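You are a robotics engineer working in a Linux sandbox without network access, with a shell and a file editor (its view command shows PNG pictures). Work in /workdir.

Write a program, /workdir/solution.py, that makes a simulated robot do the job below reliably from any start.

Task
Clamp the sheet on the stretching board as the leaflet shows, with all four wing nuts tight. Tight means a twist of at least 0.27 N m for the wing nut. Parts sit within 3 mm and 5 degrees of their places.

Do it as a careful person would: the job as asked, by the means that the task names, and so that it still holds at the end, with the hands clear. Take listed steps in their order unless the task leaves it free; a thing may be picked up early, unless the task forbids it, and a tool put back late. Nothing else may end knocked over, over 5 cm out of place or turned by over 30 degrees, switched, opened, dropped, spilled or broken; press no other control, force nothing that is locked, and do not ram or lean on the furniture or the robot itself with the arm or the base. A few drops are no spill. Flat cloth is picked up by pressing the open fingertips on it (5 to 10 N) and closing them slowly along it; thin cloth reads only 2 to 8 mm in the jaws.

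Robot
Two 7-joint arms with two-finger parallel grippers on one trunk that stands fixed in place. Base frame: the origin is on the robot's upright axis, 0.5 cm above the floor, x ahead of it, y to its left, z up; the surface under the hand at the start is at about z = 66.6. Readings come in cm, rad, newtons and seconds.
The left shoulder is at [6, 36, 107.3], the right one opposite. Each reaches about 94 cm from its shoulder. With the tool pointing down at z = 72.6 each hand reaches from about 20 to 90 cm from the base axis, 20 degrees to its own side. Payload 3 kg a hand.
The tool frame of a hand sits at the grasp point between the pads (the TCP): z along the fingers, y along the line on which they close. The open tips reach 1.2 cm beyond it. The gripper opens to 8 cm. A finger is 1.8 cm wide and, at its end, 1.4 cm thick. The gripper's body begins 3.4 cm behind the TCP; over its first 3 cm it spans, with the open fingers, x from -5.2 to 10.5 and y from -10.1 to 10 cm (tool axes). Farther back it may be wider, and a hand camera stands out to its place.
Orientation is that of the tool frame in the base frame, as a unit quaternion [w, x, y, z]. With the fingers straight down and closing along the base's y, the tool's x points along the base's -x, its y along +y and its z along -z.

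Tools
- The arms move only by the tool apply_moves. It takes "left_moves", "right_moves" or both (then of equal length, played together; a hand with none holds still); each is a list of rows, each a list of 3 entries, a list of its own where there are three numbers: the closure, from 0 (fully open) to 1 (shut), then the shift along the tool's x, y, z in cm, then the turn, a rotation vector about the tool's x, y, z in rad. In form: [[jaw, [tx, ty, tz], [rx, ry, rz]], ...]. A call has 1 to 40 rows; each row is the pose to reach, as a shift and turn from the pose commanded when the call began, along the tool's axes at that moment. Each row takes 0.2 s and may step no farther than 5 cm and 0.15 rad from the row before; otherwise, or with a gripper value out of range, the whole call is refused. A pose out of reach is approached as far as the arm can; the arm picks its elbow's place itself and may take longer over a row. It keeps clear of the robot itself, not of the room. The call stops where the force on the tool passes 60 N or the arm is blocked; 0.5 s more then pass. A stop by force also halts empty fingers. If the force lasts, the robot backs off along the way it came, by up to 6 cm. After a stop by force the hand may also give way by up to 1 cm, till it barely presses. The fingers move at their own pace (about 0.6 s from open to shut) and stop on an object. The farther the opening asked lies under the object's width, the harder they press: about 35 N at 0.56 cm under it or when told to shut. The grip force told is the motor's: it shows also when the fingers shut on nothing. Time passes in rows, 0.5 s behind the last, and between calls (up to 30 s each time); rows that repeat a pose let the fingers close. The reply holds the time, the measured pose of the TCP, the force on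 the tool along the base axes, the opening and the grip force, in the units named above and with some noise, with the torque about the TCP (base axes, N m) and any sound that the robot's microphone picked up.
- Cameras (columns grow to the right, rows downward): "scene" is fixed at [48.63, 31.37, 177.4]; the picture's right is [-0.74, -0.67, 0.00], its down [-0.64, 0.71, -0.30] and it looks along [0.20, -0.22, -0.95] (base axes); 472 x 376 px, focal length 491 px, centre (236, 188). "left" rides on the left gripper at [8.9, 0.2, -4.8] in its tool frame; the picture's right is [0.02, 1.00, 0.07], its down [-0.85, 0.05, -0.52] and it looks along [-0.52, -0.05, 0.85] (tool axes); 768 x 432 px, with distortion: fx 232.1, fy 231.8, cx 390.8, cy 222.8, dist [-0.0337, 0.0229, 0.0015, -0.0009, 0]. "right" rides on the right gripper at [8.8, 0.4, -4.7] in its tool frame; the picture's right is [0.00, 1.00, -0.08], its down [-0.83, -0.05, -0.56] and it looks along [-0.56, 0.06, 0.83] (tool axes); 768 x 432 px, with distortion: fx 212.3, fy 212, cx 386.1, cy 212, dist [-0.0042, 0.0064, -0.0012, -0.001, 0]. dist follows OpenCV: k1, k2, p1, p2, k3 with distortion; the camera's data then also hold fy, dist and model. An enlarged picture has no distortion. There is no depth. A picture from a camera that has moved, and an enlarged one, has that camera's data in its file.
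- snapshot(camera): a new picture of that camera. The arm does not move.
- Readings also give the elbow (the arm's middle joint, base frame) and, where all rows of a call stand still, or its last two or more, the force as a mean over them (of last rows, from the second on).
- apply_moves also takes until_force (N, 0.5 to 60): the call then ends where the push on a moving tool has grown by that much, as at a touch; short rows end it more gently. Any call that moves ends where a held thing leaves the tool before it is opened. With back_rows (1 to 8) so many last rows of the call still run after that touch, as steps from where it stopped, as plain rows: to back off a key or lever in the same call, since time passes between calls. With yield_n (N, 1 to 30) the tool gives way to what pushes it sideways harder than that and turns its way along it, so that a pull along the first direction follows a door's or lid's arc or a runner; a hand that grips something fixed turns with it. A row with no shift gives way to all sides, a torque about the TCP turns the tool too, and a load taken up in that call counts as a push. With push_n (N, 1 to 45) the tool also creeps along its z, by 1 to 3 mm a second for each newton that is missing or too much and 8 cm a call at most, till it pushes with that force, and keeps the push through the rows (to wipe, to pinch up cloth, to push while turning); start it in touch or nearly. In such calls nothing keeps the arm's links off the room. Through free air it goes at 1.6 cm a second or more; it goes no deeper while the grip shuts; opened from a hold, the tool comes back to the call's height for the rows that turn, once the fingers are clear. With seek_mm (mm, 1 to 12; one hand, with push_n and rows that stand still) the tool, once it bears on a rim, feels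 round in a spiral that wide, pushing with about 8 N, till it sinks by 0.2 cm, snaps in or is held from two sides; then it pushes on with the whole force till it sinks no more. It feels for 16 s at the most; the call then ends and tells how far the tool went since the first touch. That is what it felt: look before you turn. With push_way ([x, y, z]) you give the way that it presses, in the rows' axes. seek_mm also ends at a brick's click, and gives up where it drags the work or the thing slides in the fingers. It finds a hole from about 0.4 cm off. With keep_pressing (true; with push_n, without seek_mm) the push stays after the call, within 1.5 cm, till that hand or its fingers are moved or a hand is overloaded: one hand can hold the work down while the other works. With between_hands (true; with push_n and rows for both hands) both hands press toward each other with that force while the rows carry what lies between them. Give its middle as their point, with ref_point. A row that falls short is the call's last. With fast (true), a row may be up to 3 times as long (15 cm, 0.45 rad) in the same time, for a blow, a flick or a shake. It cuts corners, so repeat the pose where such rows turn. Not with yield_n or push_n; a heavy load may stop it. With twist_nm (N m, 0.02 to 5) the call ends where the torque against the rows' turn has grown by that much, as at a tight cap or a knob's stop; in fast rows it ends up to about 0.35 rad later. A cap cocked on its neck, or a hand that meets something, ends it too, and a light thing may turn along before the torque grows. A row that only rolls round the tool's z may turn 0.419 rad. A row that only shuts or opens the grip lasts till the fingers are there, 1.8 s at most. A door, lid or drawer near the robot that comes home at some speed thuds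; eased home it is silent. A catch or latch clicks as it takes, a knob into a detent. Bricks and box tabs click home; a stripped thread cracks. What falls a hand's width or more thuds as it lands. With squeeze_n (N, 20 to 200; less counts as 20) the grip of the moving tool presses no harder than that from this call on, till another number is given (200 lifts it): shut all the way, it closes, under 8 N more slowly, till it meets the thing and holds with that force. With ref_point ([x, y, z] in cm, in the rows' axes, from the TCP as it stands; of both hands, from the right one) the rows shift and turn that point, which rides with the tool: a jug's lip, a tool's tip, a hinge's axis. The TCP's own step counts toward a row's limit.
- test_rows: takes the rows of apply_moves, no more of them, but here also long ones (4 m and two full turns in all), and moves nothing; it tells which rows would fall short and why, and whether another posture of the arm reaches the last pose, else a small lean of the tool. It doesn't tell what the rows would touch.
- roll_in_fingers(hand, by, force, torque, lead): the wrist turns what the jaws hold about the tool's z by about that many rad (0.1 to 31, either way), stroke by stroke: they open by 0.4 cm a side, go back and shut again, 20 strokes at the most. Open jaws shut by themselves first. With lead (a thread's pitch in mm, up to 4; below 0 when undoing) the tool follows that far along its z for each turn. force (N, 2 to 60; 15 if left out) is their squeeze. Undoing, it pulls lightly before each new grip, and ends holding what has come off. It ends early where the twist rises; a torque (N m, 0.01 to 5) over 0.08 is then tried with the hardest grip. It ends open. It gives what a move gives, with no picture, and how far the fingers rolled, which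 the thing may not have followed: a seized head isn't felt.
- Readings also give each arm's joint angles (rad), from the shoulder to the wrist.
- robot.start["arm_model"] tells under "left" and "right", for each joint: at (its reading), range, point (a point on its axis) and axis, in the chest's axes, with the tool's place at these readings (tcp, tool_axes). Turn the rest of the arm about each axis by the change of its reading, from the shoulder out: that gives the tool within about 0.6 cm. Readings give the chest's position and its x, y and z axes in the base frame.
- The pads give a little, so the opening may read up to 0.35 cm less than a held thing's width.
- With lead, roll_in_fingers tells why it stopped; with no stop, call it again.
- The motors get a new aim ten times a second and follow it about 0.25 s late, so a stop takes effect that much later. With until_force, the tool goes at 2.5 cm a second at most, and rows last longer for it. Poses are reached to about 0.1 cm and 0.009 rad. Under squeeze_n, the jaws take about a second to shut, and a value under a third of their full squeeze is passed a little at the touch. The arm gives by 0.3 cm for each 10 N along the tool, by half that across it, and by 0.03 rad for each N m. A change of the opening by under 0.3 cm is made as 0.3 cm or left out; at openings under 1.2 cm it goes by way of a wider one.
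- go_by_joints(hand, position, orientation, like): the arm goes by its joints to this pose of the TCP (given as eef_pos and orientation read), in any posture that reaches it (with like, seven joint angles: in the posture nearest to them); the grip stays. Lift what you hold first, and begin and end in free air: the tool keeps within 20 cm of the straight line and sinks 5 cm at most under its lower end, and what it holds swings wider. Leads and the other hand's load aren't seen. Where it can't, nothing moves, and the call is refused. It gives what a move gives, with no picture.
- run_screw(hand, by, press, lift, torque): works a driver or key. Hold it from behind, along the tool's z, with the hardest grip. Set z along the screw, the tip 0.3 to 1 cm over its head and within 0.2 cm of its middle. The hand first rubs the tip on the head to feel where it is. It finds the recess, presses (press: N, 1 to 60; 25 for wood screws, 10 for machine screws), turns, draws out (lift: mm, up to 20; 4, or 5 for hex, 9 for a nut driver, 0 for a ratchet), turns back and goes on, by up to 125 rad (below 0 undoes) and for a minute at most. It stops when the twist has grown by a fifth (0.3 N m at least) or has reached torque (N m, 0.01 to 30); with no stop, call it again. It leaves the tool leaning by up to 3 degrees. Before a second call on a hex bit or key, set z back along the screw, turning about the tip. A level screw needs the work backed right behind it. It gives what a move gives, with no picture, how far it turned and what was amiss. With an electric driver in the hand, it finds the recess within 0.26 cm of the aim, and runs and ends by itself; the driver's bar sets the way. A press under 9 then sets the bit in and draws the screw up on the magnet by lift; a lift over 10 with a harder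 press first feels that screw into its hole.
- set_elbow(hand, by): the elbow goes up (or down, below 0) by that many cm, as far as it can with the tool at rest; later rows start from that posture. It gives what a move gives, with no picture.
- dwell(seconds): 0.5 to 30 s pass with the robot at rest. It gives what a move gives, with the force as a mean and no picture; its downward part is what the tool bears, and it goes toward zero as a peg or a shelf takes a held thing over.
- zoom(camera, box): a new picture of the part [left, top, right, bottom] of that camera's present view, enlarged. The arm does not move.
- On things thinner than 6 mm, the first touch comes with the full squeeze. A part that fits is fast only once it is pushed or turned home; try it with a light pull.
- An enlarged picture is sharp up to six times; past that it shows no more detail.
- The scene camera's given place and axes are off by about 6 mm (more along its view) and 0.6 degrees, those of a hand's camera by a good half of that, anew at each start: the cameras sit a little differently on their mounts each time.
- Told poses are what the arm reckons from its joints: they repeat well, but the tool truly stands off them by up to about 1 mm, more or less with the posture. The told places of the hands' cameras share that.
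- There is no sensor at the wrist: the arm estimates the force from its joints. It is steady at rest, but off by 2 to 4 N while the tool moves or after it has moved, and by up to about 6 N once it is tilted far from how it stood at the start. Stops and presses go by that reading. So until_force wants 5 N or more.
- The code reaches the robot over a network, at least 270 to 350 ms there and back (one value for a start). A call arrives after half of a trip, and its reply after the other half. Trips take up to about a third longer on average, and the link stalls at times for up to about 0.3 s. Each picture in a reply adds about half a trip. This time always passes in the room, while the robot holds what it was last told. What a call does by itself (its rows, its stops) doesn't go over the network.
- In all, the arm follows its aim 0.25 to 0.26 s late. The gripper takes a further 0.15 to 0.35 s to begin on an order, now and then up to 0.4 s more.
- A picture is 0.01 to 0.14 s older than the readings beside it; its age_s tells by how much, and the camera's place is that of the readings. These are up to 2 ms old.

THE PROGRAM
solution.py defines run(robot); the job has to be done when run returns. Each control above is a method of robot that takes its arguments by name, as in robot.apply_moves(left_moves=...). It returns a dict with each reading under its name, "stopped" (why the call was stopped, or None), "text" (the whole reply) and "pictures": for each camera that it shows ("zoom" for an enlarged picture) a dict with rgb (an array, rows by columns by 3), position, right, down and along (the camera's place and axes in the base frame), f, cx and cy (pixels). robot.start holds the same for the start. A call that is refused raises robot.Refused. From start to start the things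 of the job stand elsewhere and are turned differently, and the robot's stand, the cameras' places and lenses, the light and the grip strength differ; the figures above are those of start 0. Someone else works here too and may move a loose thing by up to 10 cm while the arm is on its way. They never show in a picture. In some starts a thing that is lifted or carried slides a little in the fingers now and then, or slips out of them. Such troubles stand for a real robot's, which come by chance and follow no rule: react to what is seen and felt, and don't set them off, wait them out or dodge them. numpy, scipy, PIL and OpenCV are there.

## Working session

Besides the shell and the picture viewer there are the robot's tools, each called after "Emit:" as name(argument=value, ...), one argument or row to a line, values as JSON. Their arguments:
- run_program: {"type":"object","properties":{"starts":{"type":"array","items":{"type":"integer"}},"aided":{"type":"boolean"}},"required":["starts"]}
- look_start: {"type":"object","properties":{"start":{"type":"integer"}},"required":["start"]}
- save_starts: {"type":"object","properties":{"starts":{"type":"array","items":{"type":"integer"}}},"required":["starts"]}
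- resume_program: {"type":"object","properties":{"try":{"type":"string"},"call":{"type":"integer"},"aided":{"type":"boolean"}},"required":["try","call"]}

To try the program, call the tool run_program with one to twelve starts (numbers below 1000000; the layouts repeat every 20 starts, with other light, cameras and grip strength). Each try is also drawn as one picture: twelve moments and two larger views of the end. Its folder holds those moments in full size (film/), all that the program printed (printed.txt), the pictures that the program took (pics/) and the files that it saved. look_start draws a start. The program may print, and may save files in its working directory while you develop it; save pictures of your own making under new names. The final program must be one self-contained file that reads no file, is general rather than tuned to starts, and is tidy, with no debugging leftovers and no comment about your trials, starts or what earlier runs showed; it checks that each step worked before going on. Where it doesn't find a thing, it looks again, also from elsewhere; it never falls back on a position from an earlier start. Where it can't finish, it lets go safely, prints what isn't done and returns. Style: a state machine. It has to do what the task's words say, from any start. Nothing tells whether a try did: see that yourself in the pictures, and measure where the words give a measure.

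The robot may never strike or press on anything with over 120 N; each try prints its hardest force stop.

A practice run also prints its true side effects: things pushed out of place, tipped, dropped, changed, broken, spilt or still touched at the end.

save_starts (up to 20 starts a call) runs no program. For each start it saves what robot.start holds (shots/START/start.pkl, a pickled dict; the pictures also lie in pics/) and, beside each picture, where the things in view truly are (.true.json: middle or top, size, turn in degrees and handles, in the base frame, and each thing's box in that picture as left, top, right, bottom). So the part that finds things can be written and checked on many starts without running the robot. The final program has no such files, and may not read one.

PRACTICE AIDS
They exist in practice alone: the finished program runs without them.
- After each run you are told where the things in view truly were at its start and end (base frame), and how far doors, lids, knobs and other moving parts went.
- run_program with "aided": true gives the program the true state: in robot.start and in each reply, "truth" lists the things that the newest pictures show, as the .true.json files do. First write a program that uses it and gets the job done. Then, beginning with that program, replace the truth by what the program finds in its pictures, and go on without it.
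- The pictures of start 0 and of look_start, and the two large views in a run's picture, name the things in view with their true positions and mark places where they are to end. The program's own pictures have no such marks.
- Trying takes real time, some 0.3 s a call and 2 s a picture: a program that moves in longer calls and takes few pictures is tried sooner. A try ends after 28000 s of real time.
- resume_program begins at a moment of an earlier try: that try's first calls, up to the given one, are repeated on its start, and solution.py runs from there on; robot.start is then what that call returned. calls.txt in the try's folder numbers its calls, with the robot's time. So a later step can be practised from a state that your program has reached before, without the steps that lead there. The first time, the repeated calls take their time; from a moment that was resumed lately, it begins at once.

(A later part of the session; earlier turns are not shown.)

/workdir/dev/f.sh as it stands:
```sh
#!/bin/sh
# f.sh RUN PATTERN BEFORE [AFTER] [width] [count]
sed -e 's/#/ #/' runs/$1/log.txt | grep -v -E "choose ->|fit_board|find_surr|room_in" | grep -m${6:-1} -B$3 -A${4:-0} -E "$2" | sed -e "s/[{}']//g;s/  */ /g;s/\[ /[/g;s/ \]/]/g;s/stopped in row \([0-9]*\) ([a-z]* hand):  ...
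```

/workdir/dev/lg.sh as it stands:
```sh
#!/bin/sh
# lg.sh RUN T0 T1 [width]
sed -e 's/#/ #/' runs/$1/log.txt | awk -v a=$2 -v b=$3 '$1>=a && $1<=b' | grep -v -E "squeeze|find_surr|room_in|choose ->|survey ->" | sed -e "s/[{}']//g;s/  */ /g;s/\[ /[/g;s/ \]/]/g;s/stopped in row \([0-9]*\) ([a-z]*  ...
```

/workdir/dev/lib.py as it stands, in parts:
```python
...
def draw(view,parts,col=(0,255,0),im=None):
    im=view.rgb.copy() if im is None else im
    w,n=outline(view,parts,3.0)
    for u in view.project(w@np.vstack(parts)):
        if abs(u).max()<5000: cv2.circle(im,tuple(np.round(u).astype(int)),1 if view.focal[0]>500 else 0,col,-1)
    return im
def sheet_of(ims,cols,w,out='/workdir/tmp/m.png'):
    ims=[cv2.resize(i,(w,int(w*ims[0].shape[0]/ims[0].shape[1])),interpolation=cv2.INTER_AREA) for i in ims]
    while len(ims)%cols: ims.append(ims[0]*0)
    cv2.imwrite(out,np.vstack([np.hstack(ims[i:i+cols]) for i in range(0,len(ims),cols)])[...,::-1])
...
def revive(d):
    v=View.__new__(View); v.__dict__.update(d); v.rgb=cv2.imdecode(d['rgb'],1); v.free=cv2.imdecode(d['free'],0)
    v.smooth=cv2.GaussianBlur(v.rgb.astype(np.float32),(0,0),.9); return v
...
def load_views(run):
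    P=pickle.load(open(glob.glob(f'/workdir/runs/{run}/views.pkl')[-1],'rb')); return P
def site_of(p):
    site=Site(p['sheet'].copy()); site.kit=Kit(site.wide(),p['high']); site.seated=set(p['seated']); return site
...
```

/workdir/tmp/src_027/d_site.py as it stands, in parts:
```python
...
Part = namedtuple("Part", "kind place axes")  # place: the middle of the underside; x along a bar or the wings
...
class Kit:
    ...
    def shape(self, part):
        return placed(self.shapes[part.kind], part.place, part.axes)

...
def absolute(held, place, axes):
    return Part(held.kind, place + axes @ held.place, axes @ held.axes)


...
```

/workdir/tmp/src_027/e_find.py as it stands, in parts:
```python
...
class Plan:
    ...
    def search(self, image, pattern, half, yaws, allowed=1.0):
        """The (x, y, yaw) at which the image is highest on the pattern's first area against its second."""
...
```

View /workdir/tmp/m.png

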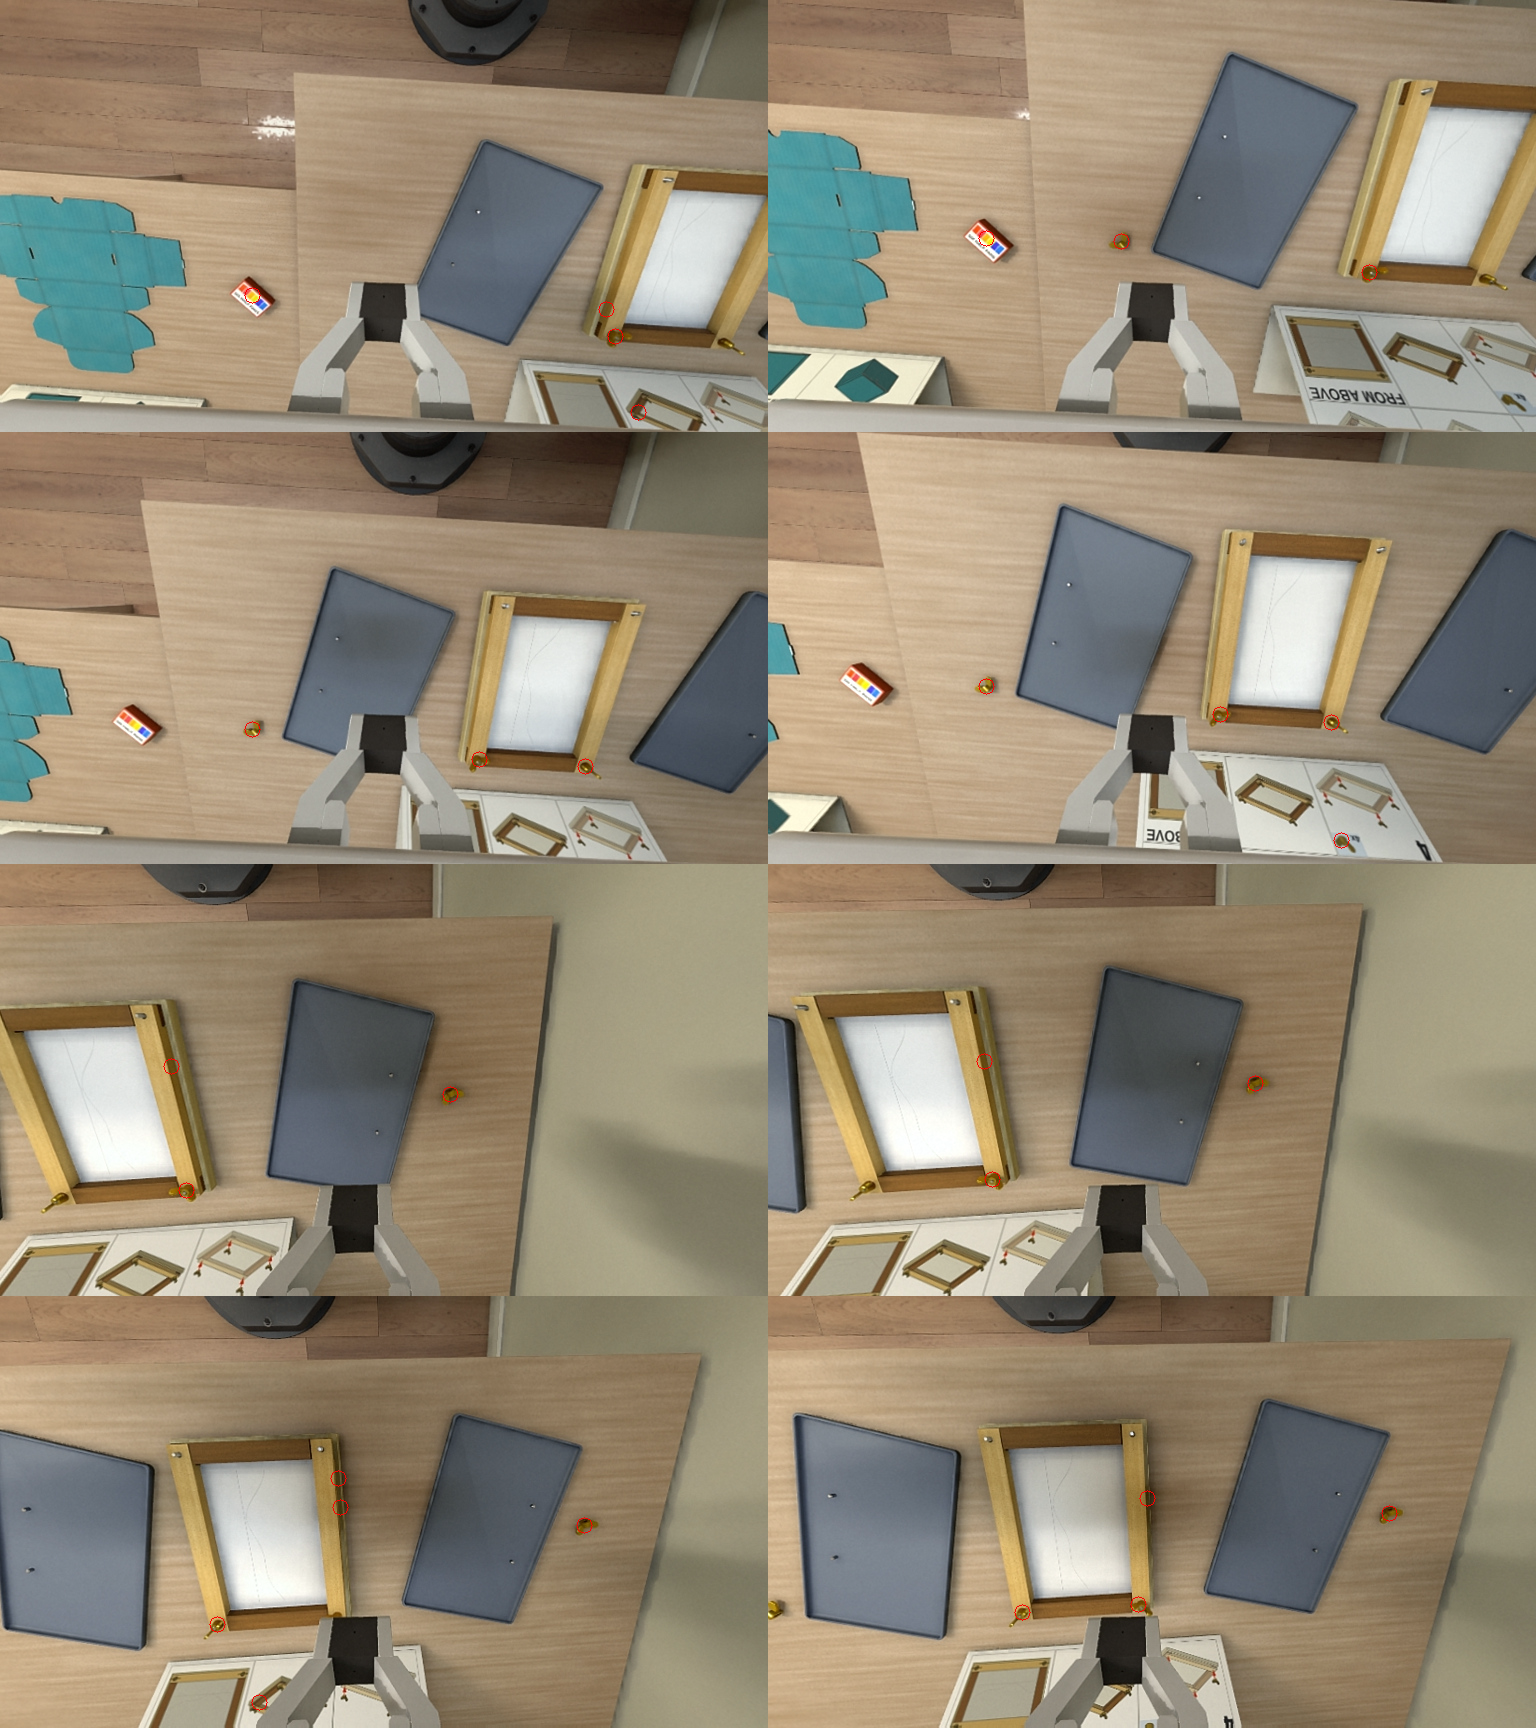

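```bash
cd /workdir && sh dev/f.sh 027_start170 "holes don" 48 6 190 1
```

```text
 155.5 #70 fetch_bar -> seat_bar 
 160.7 #72 see_held_bar -> short[66.19 19.41 79.87] x[0.23 0.97 -0.02] z[0. 0.02 1.] TRUE [66.1, 19.3, 81.0] y-103.0 t0 HELD short[-5.18 -0.06 1.84] x[-1. -0.01 0.02] z[-0.02 0.01 -1.]
 169.5 #77 r uf 8 [69.68, 10.81, 80.0] yaw 1.34 F [-2.9, -0.1, 7.8] Mz 0.0 w 2.53 
 169.5 #77 touch seat_bar 0.38
 169.5 #78 see_held_bar -> short[70.92 15.84 78.18] x[0.23 0.97 -0.02] z[0. 0.02 1.] TRUE [70.8, 15.7, 79.4] y-103.0 t1 HELD short[-5.13 -0.06 1.92] x[-1. -0.01 0.04] z[-0.04 0.01 -1.]
 178.9 #83 r uf 8 [69.51, 10.92, 80.04] yaw 1.33 F [-1.3, -1.4, 6.6] Mz 0.01 w 2.53 
 178.9 #83 touch seat_bar 0.41
 178.9 #84 see_held_bar -> short[70.78 15.95 78.26] x[0.24 0.97 -0.01] z[0. 0.01 1.] TRUE [70.7, 15.9, 79.5] y-104.0 t2 HELD short[-5.14 -0.06 1.91] x[-1. -0.01 0.03] z[-0.03 0.01 -1.]
 183.3 #87 see_held_bar -> short[66.61 19.6 80.23] x[0.24 0.97 -0.] z[0. 0. 1.] TRUE [66.5, 19.4, 81.5] y-104.0 t2 HELD short[-5.17 -0.05 1.99] x[-1. -0.01 0.04] z[-0.04 0.01 -1.]
 192.5 #92 r uf 8 [69.53, 10.86, 80.1] yaw 1.34 F [-0.8, -1.1, 5.5] Mz 0.04 w 2.53 
 192.5 #92 touch seat_bar 0.42
 192.5 #93 see_held_bar -> short[70.78 15.92 78.22] x[0.24 0.97 -0.01] z[-0. 0.01 1.] TRUE [70.6, 15.8, 79.5] y-104.0 t2 HELD short[-5.14 -0.05 2.02] x[-1. -0.01 0.05] z[-0.05 0.01 -1.]
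 202.5 #98 r uf 8 [69.68, 10.85, 80.1] yaw 1.34 F [-0.3, 1.2, 0.8] Mz 0.14 w 2.53 STOP13
 202.5 #98 touch seat_bar 0.42
 202.5 #99 see_held_bar -> short[70.91 15.89 78.26] x[0.23 0.97 -0.01] z[0. 0.01 1.] TRUE [70.8, 15.8, 79.6] y-103.0 t2 HELD short[-5.12 -0.05 2.03] x[-1. -0. 0.05] z[-0.05 0.01 -1.]
 210.9 #103 r uf 8 [69.43, 10.93, 80.12] yaw 1.33 F [-0.2, -0.8, 2.5] Mz -0.03 w 2.53 STOP13
 210.9 #103 touch seat_bar 0.45
 210.9 #104 see_held_bar -> short[70.73 15.97 78.33] x[0.25 0.97 0.] z[-0. -0. 1.] TRUE [70.6, 15.9, 79.6] y-104.0 t2 HELD short[-5.13 -0.05 2.] x[-1. -0. 0.04] z[-0.04 0.01 -1.]
 220.6 #109 r uf 8 [69.44, 11.0, 80.06] yaw 1.32 F [-1.9, 0.1, 4.5] Mz -0.04 w 2.53 
 220.6 #109 touch seat_bar 0.40
 220.6 #110 see_held_bar -> short[70.77 16.05 78.28] x[0.25 0.97 -0.01] z[-0. 0.01 1.] TRUE [70.6, 15.9, 79.5] y-104.0 t2 HELD short[-5.14 -0.05 1.98] x[-1. -0. 0.04] z[-0.04 0.01 -1.]
 229.7 #115 r uf 8 [69.37, 10.82, 80.06] yaw 1.31 F [-1.3, -0.6, 6.3] Mz -0.02 w 2.53 
 229.7 #115 touch seat_bar 0.41
 229.7 #116 see_held_bar -> short[70.76 15.85 78.27] x[0.26 0.97 -0.01] z[0.01 0. 1.] TRUE [70.6, 15.7, 79.5] y-105.0 t2 HELD short[-5.13 -0.05 1.98] x[-1. -0. 0.04] z[-0.04 0.01 -1.]
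 239.0 #121 r uf 8 [69.29, 10.97, 80.04] yaw 1.32 F [-0.8, 1.2, 6.5] Mz 0.02 w 2.53 
 239.0 #121 touch seat_bar 0.39
 239.0 #122 see_held_bar -> short[70.65 15.99 78.28] x[0.25 0.97 -0.01] z[-0.01 0.01 1.] TRUE [70.5, 15.9, 79.5] y-104.0 t2 HELD short[-5.13 -0.05 1.97] x[-1. -0. 0.04] z[-0.04 0.01 -1.]
 248.2 #127 r uf 8 [69.57, 10.89, 80.07] yaw 1.31 F [-0.7, -0.3, 8.3] Mz 0.15 w 2.53 
 248.2 #127 touch seat_bar 0.43
 248.2 #128 see_held_bar -> short[70.93 15.93 78.28] x[0.26 0.97 -0.] z[0. 0. 1.] TRUE [70.8, 15.8, 79.5] y-105.0 t2 HELD short[-5.14 -0.05 1.97] x[-1. -0. 0.04] z[-0.04 0.01 -1.]
 257.6 #133 r uf 8 [69.51, 11.11, 80.02] yaw 1.33 F [-1.1, -0.6, 9.0] Mz 0.22 w 2.53 
 257.6 #133 touch seat_bar 0.38
 257.6 #134 see_held_bar -> short[70.82 16.16 78.23] x[0.25 0.97 -0.01] z[0. 0.01 1.] TRUE [70.7, 16.1, 79.5] y-104.0 t1 HELD short[-5.13 -0.05 1.96] x[-1. -0. 0.04] z[-0.04 0. -1.]
 264.5 #137 r uf 8 [69.84, 11.09, 80.05] yaw 1.35 F [-1.2, -2.7, 7.8] Mz 0.12 w 2.53 
 264.5 #137 touch seat_bar 0.41
 264.5 #138 see_held_bar -> short[71.05 16.11 78.24] x[0.22 0.97 -0.01] z[0. 0.01 1.] TRUE [70.9, 16.0, 79.5] y-103.0 t2 HELD short[-5.12 -0.05 1.98] x[-1. -0. 0.05] z[-0.05 0. -1.]
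 272.7 #142 r uf 8 [69.37, 11.25, 80.08] yaw 1.32 F [-2.1, -0.6, 7.9] Mz 0.04 w 2.53 
 272.7 #142 touch seat_bar 0.45
 272.7 #143 see_held_bar -> short[70.75 16.27 78.34] x[0.26 0.97 -0.] z[-0. 0. 1.] TRUE [70.6, 16.2, 79.5] y-105.0 t2 HELD short[-5.14 -0.05 1.96] x[-1. -0. 0.04] z[-0.04 0. -1.]
 282.1 #148 r uf 8 [69.23, 10.57, 80.06] yaw 1.31 F [-0.6, 0.0, 0.4] Mz 0.04 w 2.53 STOP13
 282.1 #148 touch seat_bar 0.43
 282.1 #149 see_held_bar -> short[70.65 15.6 78.26] x[0.27 0.96 -0.] z[-0. 0.01 1.] TRUE [70.5, 15.5, 79.5] y-105.0 t2 HELD short[-5.14 -0.05 1.96] x[-1. -0. 0.04] z[-0.04 0. -1.]
 291.6 #154 r uf 8 [69.17, 11.07, 80.06] yaw 1.31 F [-2.5, -1.5, 5.5] Mz -0.09 w 2.53 
 291.6 #154 touch seat_bar 0.43
 291.6 #155 see_held_bar -> short[70.56 16.1 78.28] x[0.26 0.97 -0.] z[-0. 0.01 1.] TRUE [70.4, 16.0, 79.5] y-105.0 t2 HELD short[-5.14 -0.05 1.96] x[-1. -0. 0.04] z[-0.04 0. -1.]
 299.8 #159 r uf 8 [69.46, 10.81, 80.05] yaw 1.32 F [-1.7, -0.1, 7.1] Mz 0.07 w 2.53 
 299.8 #159 touch seat_bar 0.43
 299.8 #160 see_held_bar -> short[70.82 15.84 78.29] x[0.25 0.97 -0.] z[-0. 0.01 1.] TRUE [70.7, 15.7, 79.5] y-104.0 t2 HELD short[-5.13 -0.04 1.97] x[-1. -0. 0.04] z[-0.04 0. -1.]
 301.9 #161 !! seat_bar the bars holes dont find the studs
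 301.9 #162 put_down -> ([53.81 20.05 77.62], yaw -0.23 pitch -0.04) 
 310.8 #165 r uf 6.0 [53.85, 19.99, 77.51] yaw -0.23 F [1.7, 0.4, -0.6] Mz 0.1 w 2.53 
 310.8 #165 touch put_down -0.01
 313.8 #167 put_down -> survey 
 316.4 #169 recover -> survey 
 335.0 #178 straighten -> None [0.351, -0.178, -0.045, 2.442, -0.01, 0.88, 0.309] [8.5, -35.49, 139.91]
```

```bash
cd /workdir && sh dev/lg.sh 027_start170 60 156 200; echo; sh dev/lg.sh 027_start170 335 700 170 | grep -v straighten | head -70
```

```text
 73.8 #33 measure_stud -> [44.84 13.13 78.49] off [0.03 -0.01 0.09] kz 1.078
 73.8 #33 calibrate -> survey 
 93.7 #42 straighten -> None [0.222, -0.182, 0.084, 2.449, 0.021, 0.871, 0.293] [8.17, -34.8, 139.9]
 110.5 #52 fit_board -> ([58.83 18.83 2.91], 1.00) TRUE [58.8, 18.8, 76.2] y-13.0 t0
 110.5 #52 fit_board -> ([58.83 18.83 2.91], 1.00) TRUE [58.8, 18.8, 76.2] y-13.0 t0
 110.5 #52 loose [(short, [60.8, 49.9, 74.5]), (short, [61.9, -7.3, 74.5]), (long, [64.2, -1.6, 74.7]), (long, [56.9, 40.7, 74.7]), (nut, [72.9, -19.5, 73.9]), (nut, [61.9, -11.6, 74.5]), (nut, [67.4,
 117.7 #53 straighten -> None [-0.222, -0.066, -0.272, 2.314, -0.017, 0.89, -0.482] [11.21, 39.5, 139.39]
 117.7 #54 bar_grasp -> grasp right [56.91 -6.38 75.95] yaw -0.19 pitch 0.00 open 3.8 cost 0.03 
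 123.8 #56 fit_board -> ([58.87 18.83 2.91], 1.00) TRUE [58.8, 18.8, 76.2] y-13.0 t0
 123.8 #56 fit_board -> ([58.88 18.83 2.91], 1.00) TRUE [58.8, 18.8, 76.2] y-13.0 t0
 133.0 #60 measure_stud -> [68.81 7.4 78.49] off [-0.02 -0.03 0.] kz 1.118
 139.7 #64 measure_stud -> [72.9 24.46 78.49] off [-0. -0.06 0.] kz 1.118
 147.0 #66 fit in take shift [-0.01 0.01 -0.03] turn [-0. 0. 0.] sup [1.] TRUE [61.8, -7.3, 75.3] y169.0 t0
 152.5 #68 r uf 7 [56.92, -6.32, 75.97] yaw -0.18 F [0.0, 0.6, 2.2] Mz 0.05 w 3.79 
 152.5 #68 touch take 0.02
 155.5 #70 fetch_bar -> seat_bar 

 351.6 #188 fit_board -> ([58.83 18.86 2.91], 1.00) TRUE [58.8, 18.8, 76.2] y-13.0 t0
 351.6 #188 fit_board -> ([58.83 18.86 2.91], 1.00) TRUE [58.8, 18.8, 76.2] y-13.0 t0
 354.5 #190 bar_on_studs -> None 
 354.5 #190 loose [(short, [60.8, 49.8, 74.5]), (long, [56.9, 40.7, 74.7]), (long, [64.1, -1.7, 74.7]), (short, [58.8, 18.8, 75.7]), (nut, [67.4, 38.4, 73.9]), (nut, [72.
 354.5 #191 bar_grasp -> grasp left [56.78 19.24 77.18] yaw -0.23 pitch 0.00 open 3.8 cost -0.09 
 360.1 #193 fit_board -> ([58.84 18.84 2.91], 1.00) TRUE [58.8, 18.8, 76.2] y-13.0 t0
 360.1 #193 fit_board -> ([58.84 18.84 2.91], 1.00) TRUE [58.8, 18.8, 76.2] y-13.0 t0
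 369.4 #197 measure_stud -> [72.8 24.56 78.49] off [-0.06 0.03 -0.01] kz 1.118
 375.8 #201 measure_stud -> [68.78 7.46 78.48] off [-0.02 0.02 -0.01] kz 1.118
 381.3 #203 fit in take shift [-0.02 0.04 0.03] turn [0.02 -0.01 -0.] sup [1.] TRUE [58.7, 18.8, 76.6] y167.0 t0
 386.8 #205 l uf 7 [56.76, 19.23, 77.23] yaw -0.23 F [-0.7, -1.0, 1.9] Mz 0.25 w 3.77 
 386.8 #205 touch take 0.05
 389.8 #207 fetch_bar -> seat_bar 
 394.4 #209 see_held_bar -> short[65.36 14.81 80.35] x[-0.23 -0.97 -0.] z[-0.02 0. 1.] TRUE [65.3, 14.9, 81.2] y77.0 t2 HELD short[-1.99 -0.01 1.49] x[-1. 0. 0.01] z[-0.0
 403.4 #214 l uf 8 [71.29, 17.93, 79.38] yaw -1.81 F [-1.5, -2.3, -1.0] Mz 0.16 w 2.53 
 403.4 #214 touch seat_bar 0.02
 403.4 #215 see_held_bar -> short[70.83 15.99 77.89] x[-0.23 -0.97 -0.] z[-0. -0. 1.] TRUE [70.8, 16.1, 78.8] y77.0 t1 HELD short[-1.99 -0.01 1.51] x[-1. -0. 0.01] z[-0.0
 409.4 #217 l uf 8 [71.29, 17.98, 77.28] yaw -1.80 F [-0.6, -1.0, -1.3] Mz 0.09 w 2.53 
 409.4 #217 touch lower_bar 0.07
 415.0 #221 seat_bar -> check_bar 
 421.0 #223 fit_board -> ([58.88 18.85 2.91], 1.00) TRUE [58.8, 18.9, 76.2] y-13.0 t0
 421.0 #223 fit_board -> ([58.88 18.85 2.91], 1.00) TRUE [58.8, 18.9, 76.2] y-13.0 t0
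 423.9 #225 bar_on_studs -> short[71.15 16. 75.64] x[-0.22 -0.97 -0.01] z[0.03 -0.01 1.] 
 423.9 #225 check_bar -> press_bar 
 435.8 #227 l uf 10 [72.28, 22.24, 78.66] yaw 1.34 F [-1.3, -0.7, 1.0] Mz 0.11 w 0.0 STOP19
 435.8 #227 touch press_bar 0.81
 449.4 #231 l uf 10 [69.44, 9.87, 78.64] yaw -1.79 F [0.4, -2.0, 0.4] Mz 0.02 w 0.0 STOP20
 449.4 #231 touch press_bar 0.79
 450.4 #232 press_bar -> choose 
 450.4 #233 bar_grasp -> grasp left [58.7 49.86 76.] yaw -0.01 pitch 0.00 open 3.8 cost -0.06 
 456.8 #235 fit_board -> ([58.87 18.85 2.91], 1.00) TRUE [58.8, 18.9, 76.2] y-13.0 t0
 456.8 #235 fit_board -> ([58.87 18.85 2.91], 1.00) TRUE [58.8, 18.9, 76.2] y-13.0 t0
 466.2 #239 measure_stud -> [48.83 30.22 78.48] off [-0.04 0.01 -0.02] kz 1.118
 472.7 #243 measure_stud -> [44.88 13.15 78.49] off [0.01 0.05 -0.] kz 1.118
 478.8 #245 fit in take shift [-0.01 0. -0.02] turn [0. -0. -0.] sup [1.] TRUE [60.7, 49.8, 75.3] y179.0 t0
 484.2 #247 l uf 7 [58.67, 49.92, 75.99] yaw -0.01 F [-1.4, -0.9, 0.6] Mz 0.16 w 3.84 
 484.2 #247 touch take -0.01
 487.4 #249 fetch_bar -> seat_bar 
 492.6 #251 see_held_bar -> short[51.35 18.07 80.19] x[-0.22 -0.97 0.01] z[-0. 0.01 1.] TRUE [51.4, 18.2, 81.1] y77.0 t1 HELD short[-2.17 -0.02 1.6] x[-1. -0.01 0.] z[-0.
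 500.4 #255 l uf 8 [47.3, 23.78, 79.39] yaw -1.79 F [1.1, -1.4, -0.6] Mz 0.21 w 2.53 
 500.4 #255 touch seat_bar -0.09
 500.4 #256 see_held_bar -> short[46.84 21.67 77.84] x[-0.22 -0.97 -0.] z[-0. -0. 1.] TRUE [46.8, 21.7, 78.7] y77.0 t0 HELD short[-2.17 -0.02 1.59] x[-1. -0.01 0.] z[-0. 
 506.5 #258 l uf 8 [47.29, 23.82, 77.35] yaw -1.79 F [0.3, -1.6, -2.3] Mz 0.22 w 2.53 
 506.5 #258 touch lower_bar 0.02
 512.1 #262 seat_bar -> check_bar 
 518.1 #264 fit_board -> ([58.95 18.9 2.91], 1.00) TRUE [58.8, 18.9, 76.2] y-13.0 t0
 518.1 #264 fit_board -> ([58.95 18.9 2.91], 1.00) TRUE [58.8, 18.9, 76.2] y-13.0 t0
 521.0 #266 bar_on_studs -> short[46.77 21.83 75.79] x[0.23 0.97 0.] z[0.02 -0.01 1.] 
 521.0 #266 check_bar -> press_bar 
 532.9 #268 l uf 10 [45.58, 15.61, 78.63] yaw -1.80 F [-2.1, -0.8, 1.4] Mz 0.16 w 0.0 STOP19
 532.9 #268 touch press_bar 0.78
 546.2 #272 l uf 10 [48.37, 27.95, 78.67] yaw 1.34 F [-1.4, -0.6, 0.3] Mz 0.15 w 0.0 STOP19
 546.2 #272 touch press_bar 0.82
 547.2 #273 press_bar -> choose 
 547.2 #274 bar_grasp -> grasp left [51.34 39.84 76.84] yaw 0.16 pitch 0.00 open 3.8 cost 0.64 
 553.6 #276 fit_board -> ([58.89 18.9 2.91], 1.00) TRUE [58.8, 18.9, 76.2] y-13.0 t0
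 553.6 #276 fit_board -> ([58.89 18.9 2.91], 1.00) TRUE [58.8, 18.9, 76.2] y-13.0 t0
 560.9 #280 measure_stud -> [48.86 30.26 78.49] off [-0.05 -0.02 -0.] kz 1.117
 567.6 #284 measure_stud -> [72.81 24.63 78.53] off [-0.09 -0. 0.04] kz 1.117
 572.3 #286 fit in take shift [-0.03 -0.03 -0.01] turn [0. -0. 0.] sup [1.] TRUE [56.8, 40.8, 75.3] y-171.0 t0
 577.8 #288 l uf 7 [51.31, 39.84, 76.79] yaw 0.16 F [-0.4, -0.2, -1.1] Mz 0.25 w 3.84 
 577.8 #288 touch take -0.05
 581.0 #290 fetch_bar -> seat_bar 
 584.4 #292 see_held_bar -> long[62.2 21.95 80.06] x[0.97 -0.23 -0.01] z[0.01 0. 1.] TRUE [62.2, 22.0, 81.0] y167.0 t1 HELD long[-5.56 0.03 2.44] x[-1. 0.01 0.01] z[-0.01
 591.3 #295 l uf 8 [55.4, 28.66, 79.5] yaw -0.23 F [-0.8, -0.7, 0.7] Mz 0.26 w 2.49 
 591.3 #295 touch seat_bar -0.02
 591.3 #296 see_held_bar -> long[60.84 27.39 77.23] x[0.97 -0.23 0.01] z[-0.01 -0. 1.] TRUE [60.8, 27.4, 78.0] y167.0 t1 HELD long[-5.55 0.03 2.33] x[-1. 0.01 0.] z[-0. 0
 596.1 #298 l uf 8 [55.42, 28.76, 78.22] yaw -0.24 F [0.4, -0.9, 2.2] Mz 0.3 w 2.49 
 596.1 #298 touch lower_bar 0.09
 601.5 #302 seat_bar -> check_bar 
```

```bash
cd /workdir && cat src/f_move.py
```

```text
# ------------------------------------------------------------------ getting about, and looking


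def nearer_hand(point):
    return max(HANDS, key=lambda hand: reach_left(hand, point) - 100 * (not can_reach(hand, point, FINGERS_DOWN, -50)))


class Mover:
    """Takes one hand at a time through free air, clear of everything known, while the other stands aside."""

    def __init__(self, rig, site):
        self.rig, self.site = rig, site
        self.parked = set()

    def clearance(self, poses, opening=8.0, held=None, closing=False, **which):
        shape = [finger_balls(opening), BODY_BALLS] + [sweep_balls(opening) for _ in range(closing)]
        if held is not None:
            length, width, _ = self.site.kit.size[held.kind] / 2
            shape.append(balls(held.place + box(np.linspace(-length, length, 25), [-width, 0, width], [0]) @ held.axes.T, 0.2))
        return clearance(self.site.blocks(**which), np.vstack(shape), poses)

    def off_walls(self, hand, place, axes, gap):
        """The place, moved inward as far as the hand needs to keep that gap to the walls."""
        walls = [block for name, block in self.site.screens.items() if name != "leaflet"]
        for _ in range(3):
            place = place - [0, SIDE[hand] * max(gap - clearance(walls, BODY_BALLS, [(place, axes)])[0], 0.0), 0]
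        return place

    def park(self, hand):
        if hand not in self.parked:
            place = np.array([50, self.site.middle[1] + 41 * SIDE[hand], self.site.table + 27])
            self.fly(hand, self.off_walls(hand, place, FINGERS_DOWN, 8.0), FINGERS_DOWN, within=4.0)
            self.rig.straighten(hand)
            self.parked.add(hand)

    def travel(self, hand, place, axes, **how):
        self.park(OTHER[hand])
        self.fly(hand, place, axes, **how)

    def way(self, hand, place, axes, held=None, opening=None):
        """The poses that lead up, across and down to the given one, by the lowest way that is clear.

        While the other hand is at work, the way slants so as to pass under its arm.
        """
        start, start_axes = self.rig.pose(hand)
        step = 3.5 if held is None else 2.5
        level = max(start[2], place[2]) if OTHER[hand] in self.parked else self.site.bar_top + 5.0
        best, best_gap = None, -np.inf
        for lift, share in itertools.product((0, 2.5, 5, 9, 15), (None, 0.0, 1.0, 0.5)):
            first, last = (at_height(p, max(p[2], level) + lift) for p in (start, place))
            stops = [(first, start_axes), (last, axes)]
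            if share is not None:
                pivot = first + share * (last - first) - heading(self.site.ahead) * (8 if share == 0.5 else 0)
                stops[1:1] = [(pivot, start_axes), (pivot, axes)]
            way = [pose for a, b in zip(stops, stops[1:]) for pose in between(hand, a, b, step)]
            gap = min(self.clearance(way, max(self.rig.width(hand), opening or 0), held).min(),
                      min(1.0 + reach_left(hand, *pose) if elbow_stays_in(hand, *pose) else 0.3 for pose in way))
            if gap > best_gap + 0.1:
                best, best_gap = between(hand, (start, start_axes), stops[0], 2.0) + way[:1] + way, gap
            if gap > 0.9:
                break
        return best + between(hand, best[-1], (place, axes), 2.0)

    def fly(self, hand, place, axes, held=None, within=0.6, hold=0, opening=None):
        self.parked.discard(hand)
        stopped = self.rig.glide(hand, self.way(hand, place, axes, held, opening), hold, opening)
        if stopped:
            raise Trouble(stopped)
        here, here_axes = self.rig.pose(hand)
        if max(norm(here - place), 8 * norm(turn_vector(here_axes.T @ axes))) > within:
            self.rig.go(hand, place, axes, within, hold=hold)

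    def look_from(self, hand, place, axes, around=None, opening=8.0):
        place = self.off_walls(hand, within_reach(hand, place, axes), axes, 2.0)
        self.travel(hand, place, axes, within=6.0, hold=2, opening=opening)
        return self.rig.picture(hand, around)

    def look_at_sheet(self, hand, axes, distance, margin=2.0, shift=STILL):
        around = sheet_shape(self.site.sheet + [0, 0, 0, 0, margin, margin])[0]
        return self.look_from(hand, self.rig.view_place(hand, self.site.middle + shift, axes, distance), axes, around)

    def look_twice(self, hand, around, distance, yaw=None):
        """Two close views of the points, the second from a little to the side of the first."""
        target, (eye, _) = around.mean(axis=0), self.rig.mount(hand)
        yaw = bearing(target - shoulder(hand)) if yaw is None else yaw
        best, best_cost = None, np.inf
        for farther, swing, rise, aside in itertools.product((1, 1.3, 1.7), (0, 0.6, -0.6), (0.1, -0.1), (0, 4, -4)):
            axes = tool_axes(yaw + swing, -0.05)
            middle = self.rig.view_place(hand, target, axes, distance * farther, rise)
            poses = [(within_reach(hand, middle + axes[:, 1] * (aside + s), axes), axes) for s in (-4.5, 4.5)]
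            sights = [(target - place) @ axes - eye for place, _ in poses]
            hidden = any(-sight[0] > 0.95 * sight[2] or not can_reach(hand, *pose) for sight, pose in zip(sights, poses))
            cost = max(1.2 - self.clearance(poses).min(), 0.0) + hidden
            if cost < best_cost:
                best, best_cost = poses, cost
            if cost == 0:
                break
        best.sort(key=lambda pose: norm(pose[0] - self.rig.pose(hand)[0]))
        return [self.look_from(hand, *pose, around) for pose in best]

    def survey_views(self, hand, shift):
        """Wide views of that hand's half of the table; `shift` moves all of them."""
        site, side = self.site, SIDE[hand]
        toward = [unit(flat(x - site.middle)) for x in site.trays if side * (x[1] - site.middle[1]) > 0]
        yaw = bearing(toward[0]) - side * np.pi / 2 if toward else site.ahead
        axes = tool_axes(yaw, self.rig.downward_pitch(hand))
        centre = at_height(site.middle, site.table + 35) + shift - axes @ self.rig.mount(hand)[0]
        return [self.look_from(hand, centre + turn(UP * yaw) @ [ahead, side * out, 0], axes, opening=0.0)
                for ahead, out in ((-14, 38), (-4, 34), (-14, 18), (-4, 12))]

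    def measure_stud(self, hand, index, yaw=None):
        site = self.site
        guess = site.stud(index)
        if site.is_covered(index):
            return guess
        bare = site.kit.studs[2] - sum(index in seat[1:] for seat in site.seated) * site.kit.bar_height / 2
        for distance in (10.5, 13.0):
            views = self.look_twice(hand, guess + box([-1.4, 1.4], [-1.4, 1.4], [-1.6, 0.6]), distance, yaw)
            top, support = fit_outline(views, site.kit.stud, guess, [0.3] * 3, (0.35, 0.25, 0.15, 0.06, 0.03),
                                       wanted=lambda points: points[:, 2] > guess[2] - min(bare - 0.15, 1.5))
            if min(support) > 0.55 and norm(top - guess) < 0.7:
                return top
        raise Trouble("a stud isn't where the sheet says it is")

    def measure_nut(self, hand, point):
        """The nut near the point; None if two pairs of views show none."""
        for half, distance, swing in ((3.5, 14.0, 0.0), (5.0, 17.0, 0.5)):
            yaw = bearing(point - shoulder(hand)) + swing * SIDE[hand]
            views = self.look_twice(hand, point + box([-half, half], [-half, half], [0]), distance, yaw)
            nut = fit_nut(views, self.site.kit, point)
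            if nut is not None:
                return nut
        return None

    def track_board(self, hand, unsure=None):
        """See where the board is now, leaving out the side of the seat `unsure`; gives the view that showed it."""
        site, reaches = self.site, (1.5, 0.8, 0.35, 0.2, 0.12)
        for swing in (0.0, 0.5, -0.5):
            view = self.look_at_sheet(hand, tool_axes(site.ahead + swing, self.rig.downward_pitch(hand)), 27, 10.0)
            fits = [(*fit_board(view, site, site.sheet[[0, 1, 3]], these, unsure), view) for these in (reaches[2:], reaches)]
            if max(fit[1] for fit in fits) < 0.8:
                view = self.rig.picture(hand)
                fits.append((*fit_board(view, site, search_board(view, site), reaches, unsure), view))
            x, support, view = max(fits, key=lambda fit: fit[1] + 0.06 * (fit is fits[0]))
            if support > 0.55:
                site.sheet[[0, 1, 3]] = x
                return view
        raise Trouble("the board isn't where it was")

    def see_seat(self, hand, seat):
        """The bar at that seat's studs; None if there is none."""
        views = [self.track_board(hand, seat)]
        axes, shift = self.rig.pose(hand)[1], turn(UP * self.site.ahead) @ [-7, 7 * SIDE[hand], 0]
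        return bar_on_studs(views + [self.look_at_sheet(hand, axes, 27, 10.0, shift)], self.site, seat)
```

```bash
cd /workdir && grep -h "see_held_bar" runs/027_start170/log.txt | sed 's/.*HELD//' | cut -c1-90 | uniq | tail -12; cat > tmp/t11.py <<'E'
exec(open('dev/lib.py').read())
P=load_views('027_start170'); ims=[]
for p in P:
    if 'see_held_bar' in p['by'] and p['call'] in (72,78):
        v=revive(p['view']); site=site_of(p); print(p['call'],p['held'])
        ims.append(v.rgb.copy()); ims.append(draw(v,site.kit.shape(absolute(Part(*p['held']),*p['pose']))))
sheet_of(ims,2,768)
E
python3 tmp/t11.py
```

```text
 short[-5.14 -0.05  1.96] x[-1.   -0.    0.04] z[-0.04  0.   -1.  ]
 short[-5.13 -0.04  1.97] x[-1.   -0.    0.04] z[-0.04  0.   -1.  ]
 short[-1.99 -0.01  1.49] x[-1.    0.    0.01] z[-0.01  0.01 -1.  ]
 short[-1.99 -0.01  1.51] x[-1.   -0.    0.01] z[-0.01  0.01 -1.  ]
 short[-2.17 -0.02  1.6 ] x[-1.   -0.01  0.  ] z[-0.    0.01 -1.  ]
 short[-2.17 -0.02  1.59] x[-1.   -0.01  0.  ] z[-0.    0.01 -1.  ]
 long[-5.56  0.03  2.44] x[-1.    0.01  0.01] z[-0.01  0.02 -1.  ]
 long[-5.55  0.03  2.33] x[-1.    0.01  0.  ] z[-0.    0.02 -1.  ]
 long[-7.15 -0.    2.02] x[-1.    0.    0.02] z[-0.02  0.03 -1.  ]
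 long[-7.09  0.01  2.02] x[-1.    0.    0.03] z[-0.03  0.03 -1.  ]
 long[-5.72 -0.03  1.62] x[-1.   -0.01  0.01] z[-0.01  0.01 -1.  ]
 long[-5.69 -0.04  1.64] x[-1.   -0.01  0.01] z[-0.01  0.01 -1.  ]
72 ('short', array([-5.089, -0.084,  1.472]), array([[-1.   , -0.002, -0.004],
       [-0.002,  1.   ,  0.007],
       [ 0.004,  0.007, -1.   ]]))
78 ('short', array([-5.179, -0.061,  1.842]), array([[-1.   , -0.007, -0.023],
       [-0.007,  1.   ,  0.006],
       [ 0.023,  0.006, -1.   ]]))
```

View /workdir/tmp/m.png

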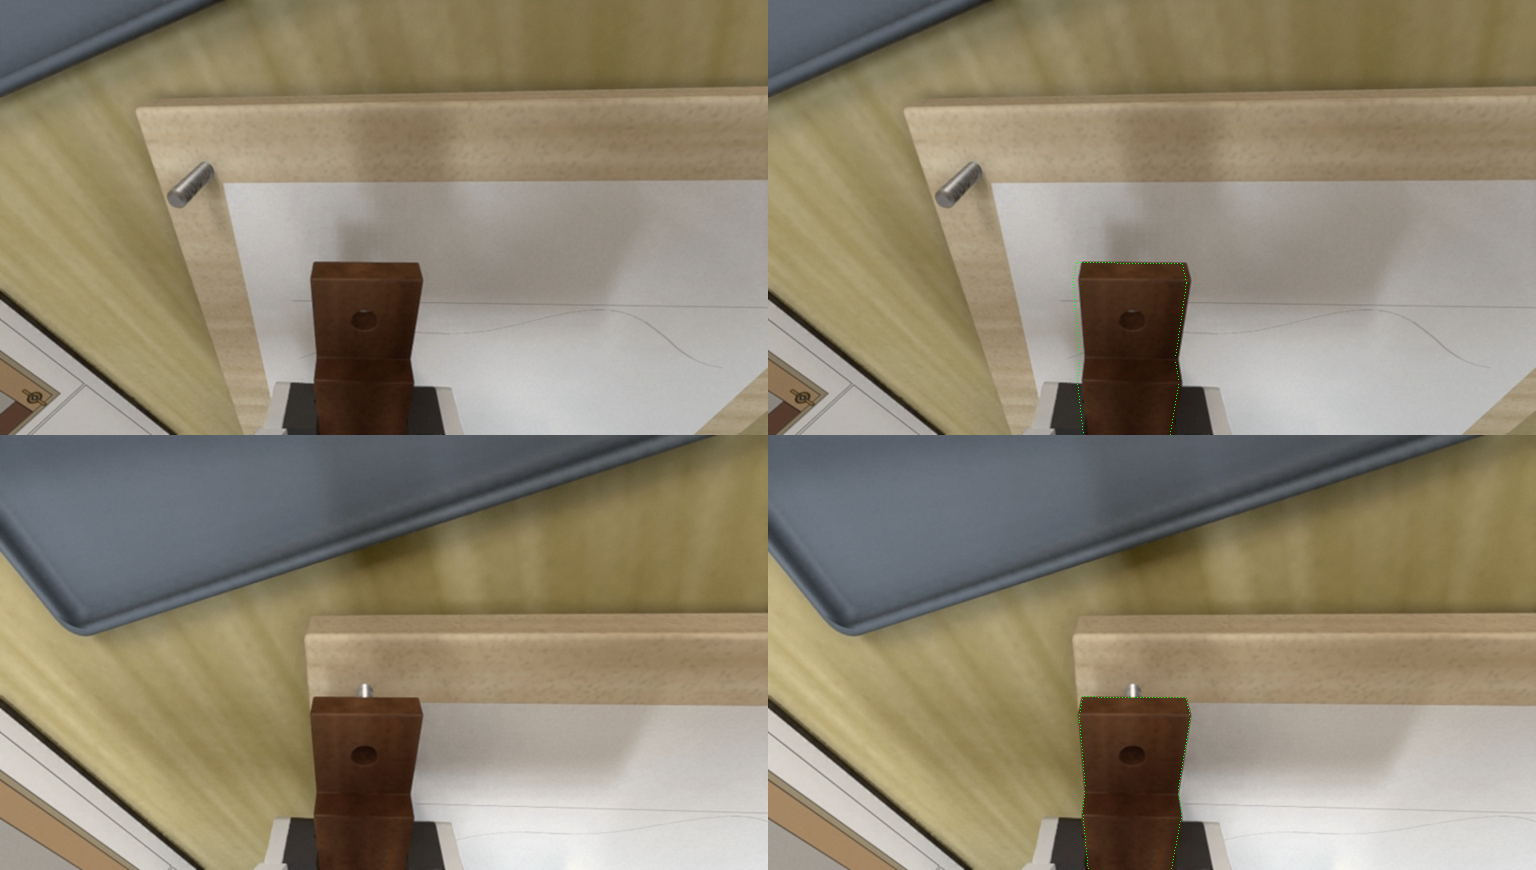

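```bash
cd /workdir && cat > dev/seats.py <<'E'
import glob,sys,re
for f in sorted(glob.glob(f'runs/{sys.argv[1]}/log.txt')):
    out=[];n=0;first=None
    for l in open(f):
        if 'fetch_bar -> seat_bar' in l: n=0; first=None
        if 'see_held_bar' in l and first is None and 'HELD' in l:
            m=re.search(r'HELD (\w+)\[([^\]]*)\] x\[([^\]]*)\]',l); p=[float(x) for x in m[2].split()]; a=[float(x) for x in m[3].split()]; first=(m[1][0],p[0],a[2])
        if 'touch seat_bar' in l: n+=1
        if 'seat_bar ->' in l or '!! seat_bar' in l: out.append('%s%s(%s)'%(n,'!' if '!!' in l else '', '' if first is None else '%s %.0f %.2f'%first))
    print(f[5:17],' '.join(out))
E
python3 dev/seats.py '02[467]_*'; sed -n 1,270p src/a_core.py | grep -n "def fit_outline" -A 48
```

```text
024_start160 1(s -4 0.02) 1(s -1 0.01) 1(l -5 0.01) 1(l -5 0.02)
024_start162 1(s -4 0.00) 1(s -4 0.00) 1(l -7 0.01) 1(l -7 0.01)
024_start164 1(s -3 0.05) 1(s -3 0.00) 1(l -7 0.00) 1(l -7 0.02)
024_start165 1(s -3 0.00) 1(s -3 0.01) 1(l -10 0.00) 1(l -6 0.00)
024_start166 1(s -2 -0.00) 1(s -2 0.00) 1(l -5 0.00) 1(l -5 0.01)
024_start170 1(s -5 0.02) 2(s -2 0.00) 1(l -7 0.02) 1(l -6 0.01) 1(l -6 -0.00)
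024_start171 1(s -3 0.01) 1(s -3 -0.00) 1(l -7 0.01) 1(l -7 0.01)
024_start173 1(s -3 0.01) 1(s -3 0.00) 1(l -6 0.01)
024_start175 1(s -2 0.01) 1(s -2 0.01) 1(l -5 0.00) 1(l -5 0.00)
024_start176 1(s -1 0.01) 1(s -1 0.01) 1(l -5 0.00) 1(l -5 -0.00)
024_start177 1(s -2 0.01) 1(s -2 0.00) 1(l -7 0.00) 1(l -5 -0.00)
024_start179 1(s -2 0.01) 1(s -2 0.06) 1(l -6 -0.00) 1(l -5 0.01)
026_start161 1(s -2 0.00) 3(s -2 0.01) 1(l -5 0.08) 3(l -5 -0.00)
026_start163 1(s -1 0.00) 1(s -1 0.01) 1(l -5 0.01) 1(l -5 0.01)
026_start165 1(s -3 0.01) 1(s -3 0.00) 1(l -10 -0.00) 1(l -6 0.00) 1(l -6 0.01)
026_start167 1(s -2 0.01) 1(s -2 0.01) 1(l -5 0.01) 0!() 1(l -5 0.01)
026_start168 1(s -3 0.03) 1(s -6 0.01) 1(l -7 0.02) 1(l -7 0.00)
026_start169 1(s -3 0.00) 1(s -3 0.00) 1(l -7 0.01) 2(l -6 0.01)
026_start170 1(s -2 0.01) 3(s -2 0.00) 1(l -6 0.01) 1(l -6 0.00)
026_start172 
026_start173 1(s -3 0.01) 1(s -3 0.00) 1(l -6 0.00) 1(l -6 -0.00)
026_start174 1(s -3 0.00) 3(s -3 0.01) 1(l -6 -0.01) 1(l -8 0.01)
026_start175 1(s -2 0.01) 1(s -2 0.01) 1(l -5 -0.00) 1(l -5 -0.00)
026_start178 1(s -3 0.00) 1(s -2 0.01) 1(l -6 0.01) 1(l -6 0.01)
027_start161 1(s -2 0.08) 1(s -2 0.01) 1(l -5 0.06) 1(l -5 0.00)
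027_start163 1(s -1 0.04) 1(s -1 0.01) 1(l -5 0.01) 1(l -5 0.00)
027_start165 1(s -3 0.01) 1(s -3 0.00) 1(l -10 0.01) 1(l -6 0.00) 1(l -6 0.01)
027_start168 1(s -3 -0.01) 1(s -3 0.05) 1(l -7 0.00) 2(l -7 0.10)
027_start170 15!(s -5 0.02) 1(s -2 0.01) 1(s -2 0.00) 1(l -6 0.01) 1(l -7 0.02) 1(l -6 0.01)
027_start172 1(s -3 0.01) 1(s -3 0.01) 1(l -7 0.00) 1(l -7 0.01)
027_start178 1(s -3 0.01) 1(s -3 0.02) 1(l -6 0.01) 1(l -6 0.00)
027_start180 1(s -4 0.02) 1(s -1 0.00) 1(l -5 0.01) 1(l -5 0.01)
027_start182 1(s -3 0.01) 1(s -3 0.02) 1(l -7 0.01) 1(l -8 0.00)
027_start184 1(s -3 0.00) 0!() 1(s -3 0.03) 1(l -7 -0.00) 0!() 1(l -6 0.01)
027_start186 1(s -2 -0.00) 1(s -2 -0.01) 1(l -5 0.01) 1(l -5 0.01)
027_start191 1(s -3 0.00) 1(s -3 -0.00) 1(l -7 0.00) 1(l -7 0.00)
257:def fit_outline(views, shape, guess, spread, reaches, **search):
258-    """Fit the parameters of shape() to the views. Reaches are in cm; also gives each view's support."""
259-    guess, spread = np.array(guess, float), np.array(spread, float)
260-    x = guess
261-    for reach in reaches:
262-        parts = shape(x)
263-        reach_px = [max(2.5, reach * view.px_per_cm(parts[0].mean(axis=0))) for view in views]
264-        edges = [Edges(view, parts, px, **search) for view, px in zip(views, reach_px)]
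265-
266-        def misses(y):
267-            moved = shape(y)
268-            return np.concatenate([e.misses(moved) for e in edges])
269-        x = robust_fit(misses, x, guess, spread, max(0.7, 0.25 * np.mean(reach_px)))
270-    return x, [e.support(shape(x), 0.6 * px) for e, px in zip(edges, reach_px)]
```

```bash
cd /workdir && sh dev/f.sh 027_start170 "isnt on its studs" 10 16 210 1 | grep -v "straighten\|fit_board"; echo; sh dev/f.sh 027_start165 "isnt on its studs" 10 16 210 1| grep -v "straighten\|fit_board"; cat dev/f.sh
```

```text
#!/bin/sh
# f.sh RUN PATTERN BEFORE [AFTER] [width] [count]
sed -e 's/#/ #/' runs/$1/log.txt | grep -v -E "choose ->|fit_board|find_surr|room_in" | grep -m${6:-1} -B$3 -A${4:-0} -E "$2" | sed -e "s/[{}']//g;s/  */ /g;s/\[ /[/g;s/ \]/]/g;s/stopped in row \([0-9]*\) ([a-z]* hand): the force on the tool changed.*/STOP\1/;s/; the comm.*//;s/until_force:/uf/;s/hand out of reach, approached as far as the arm can//;s/push_way: [^]]*]//" | cut -c1-${5:-180}; echo
```

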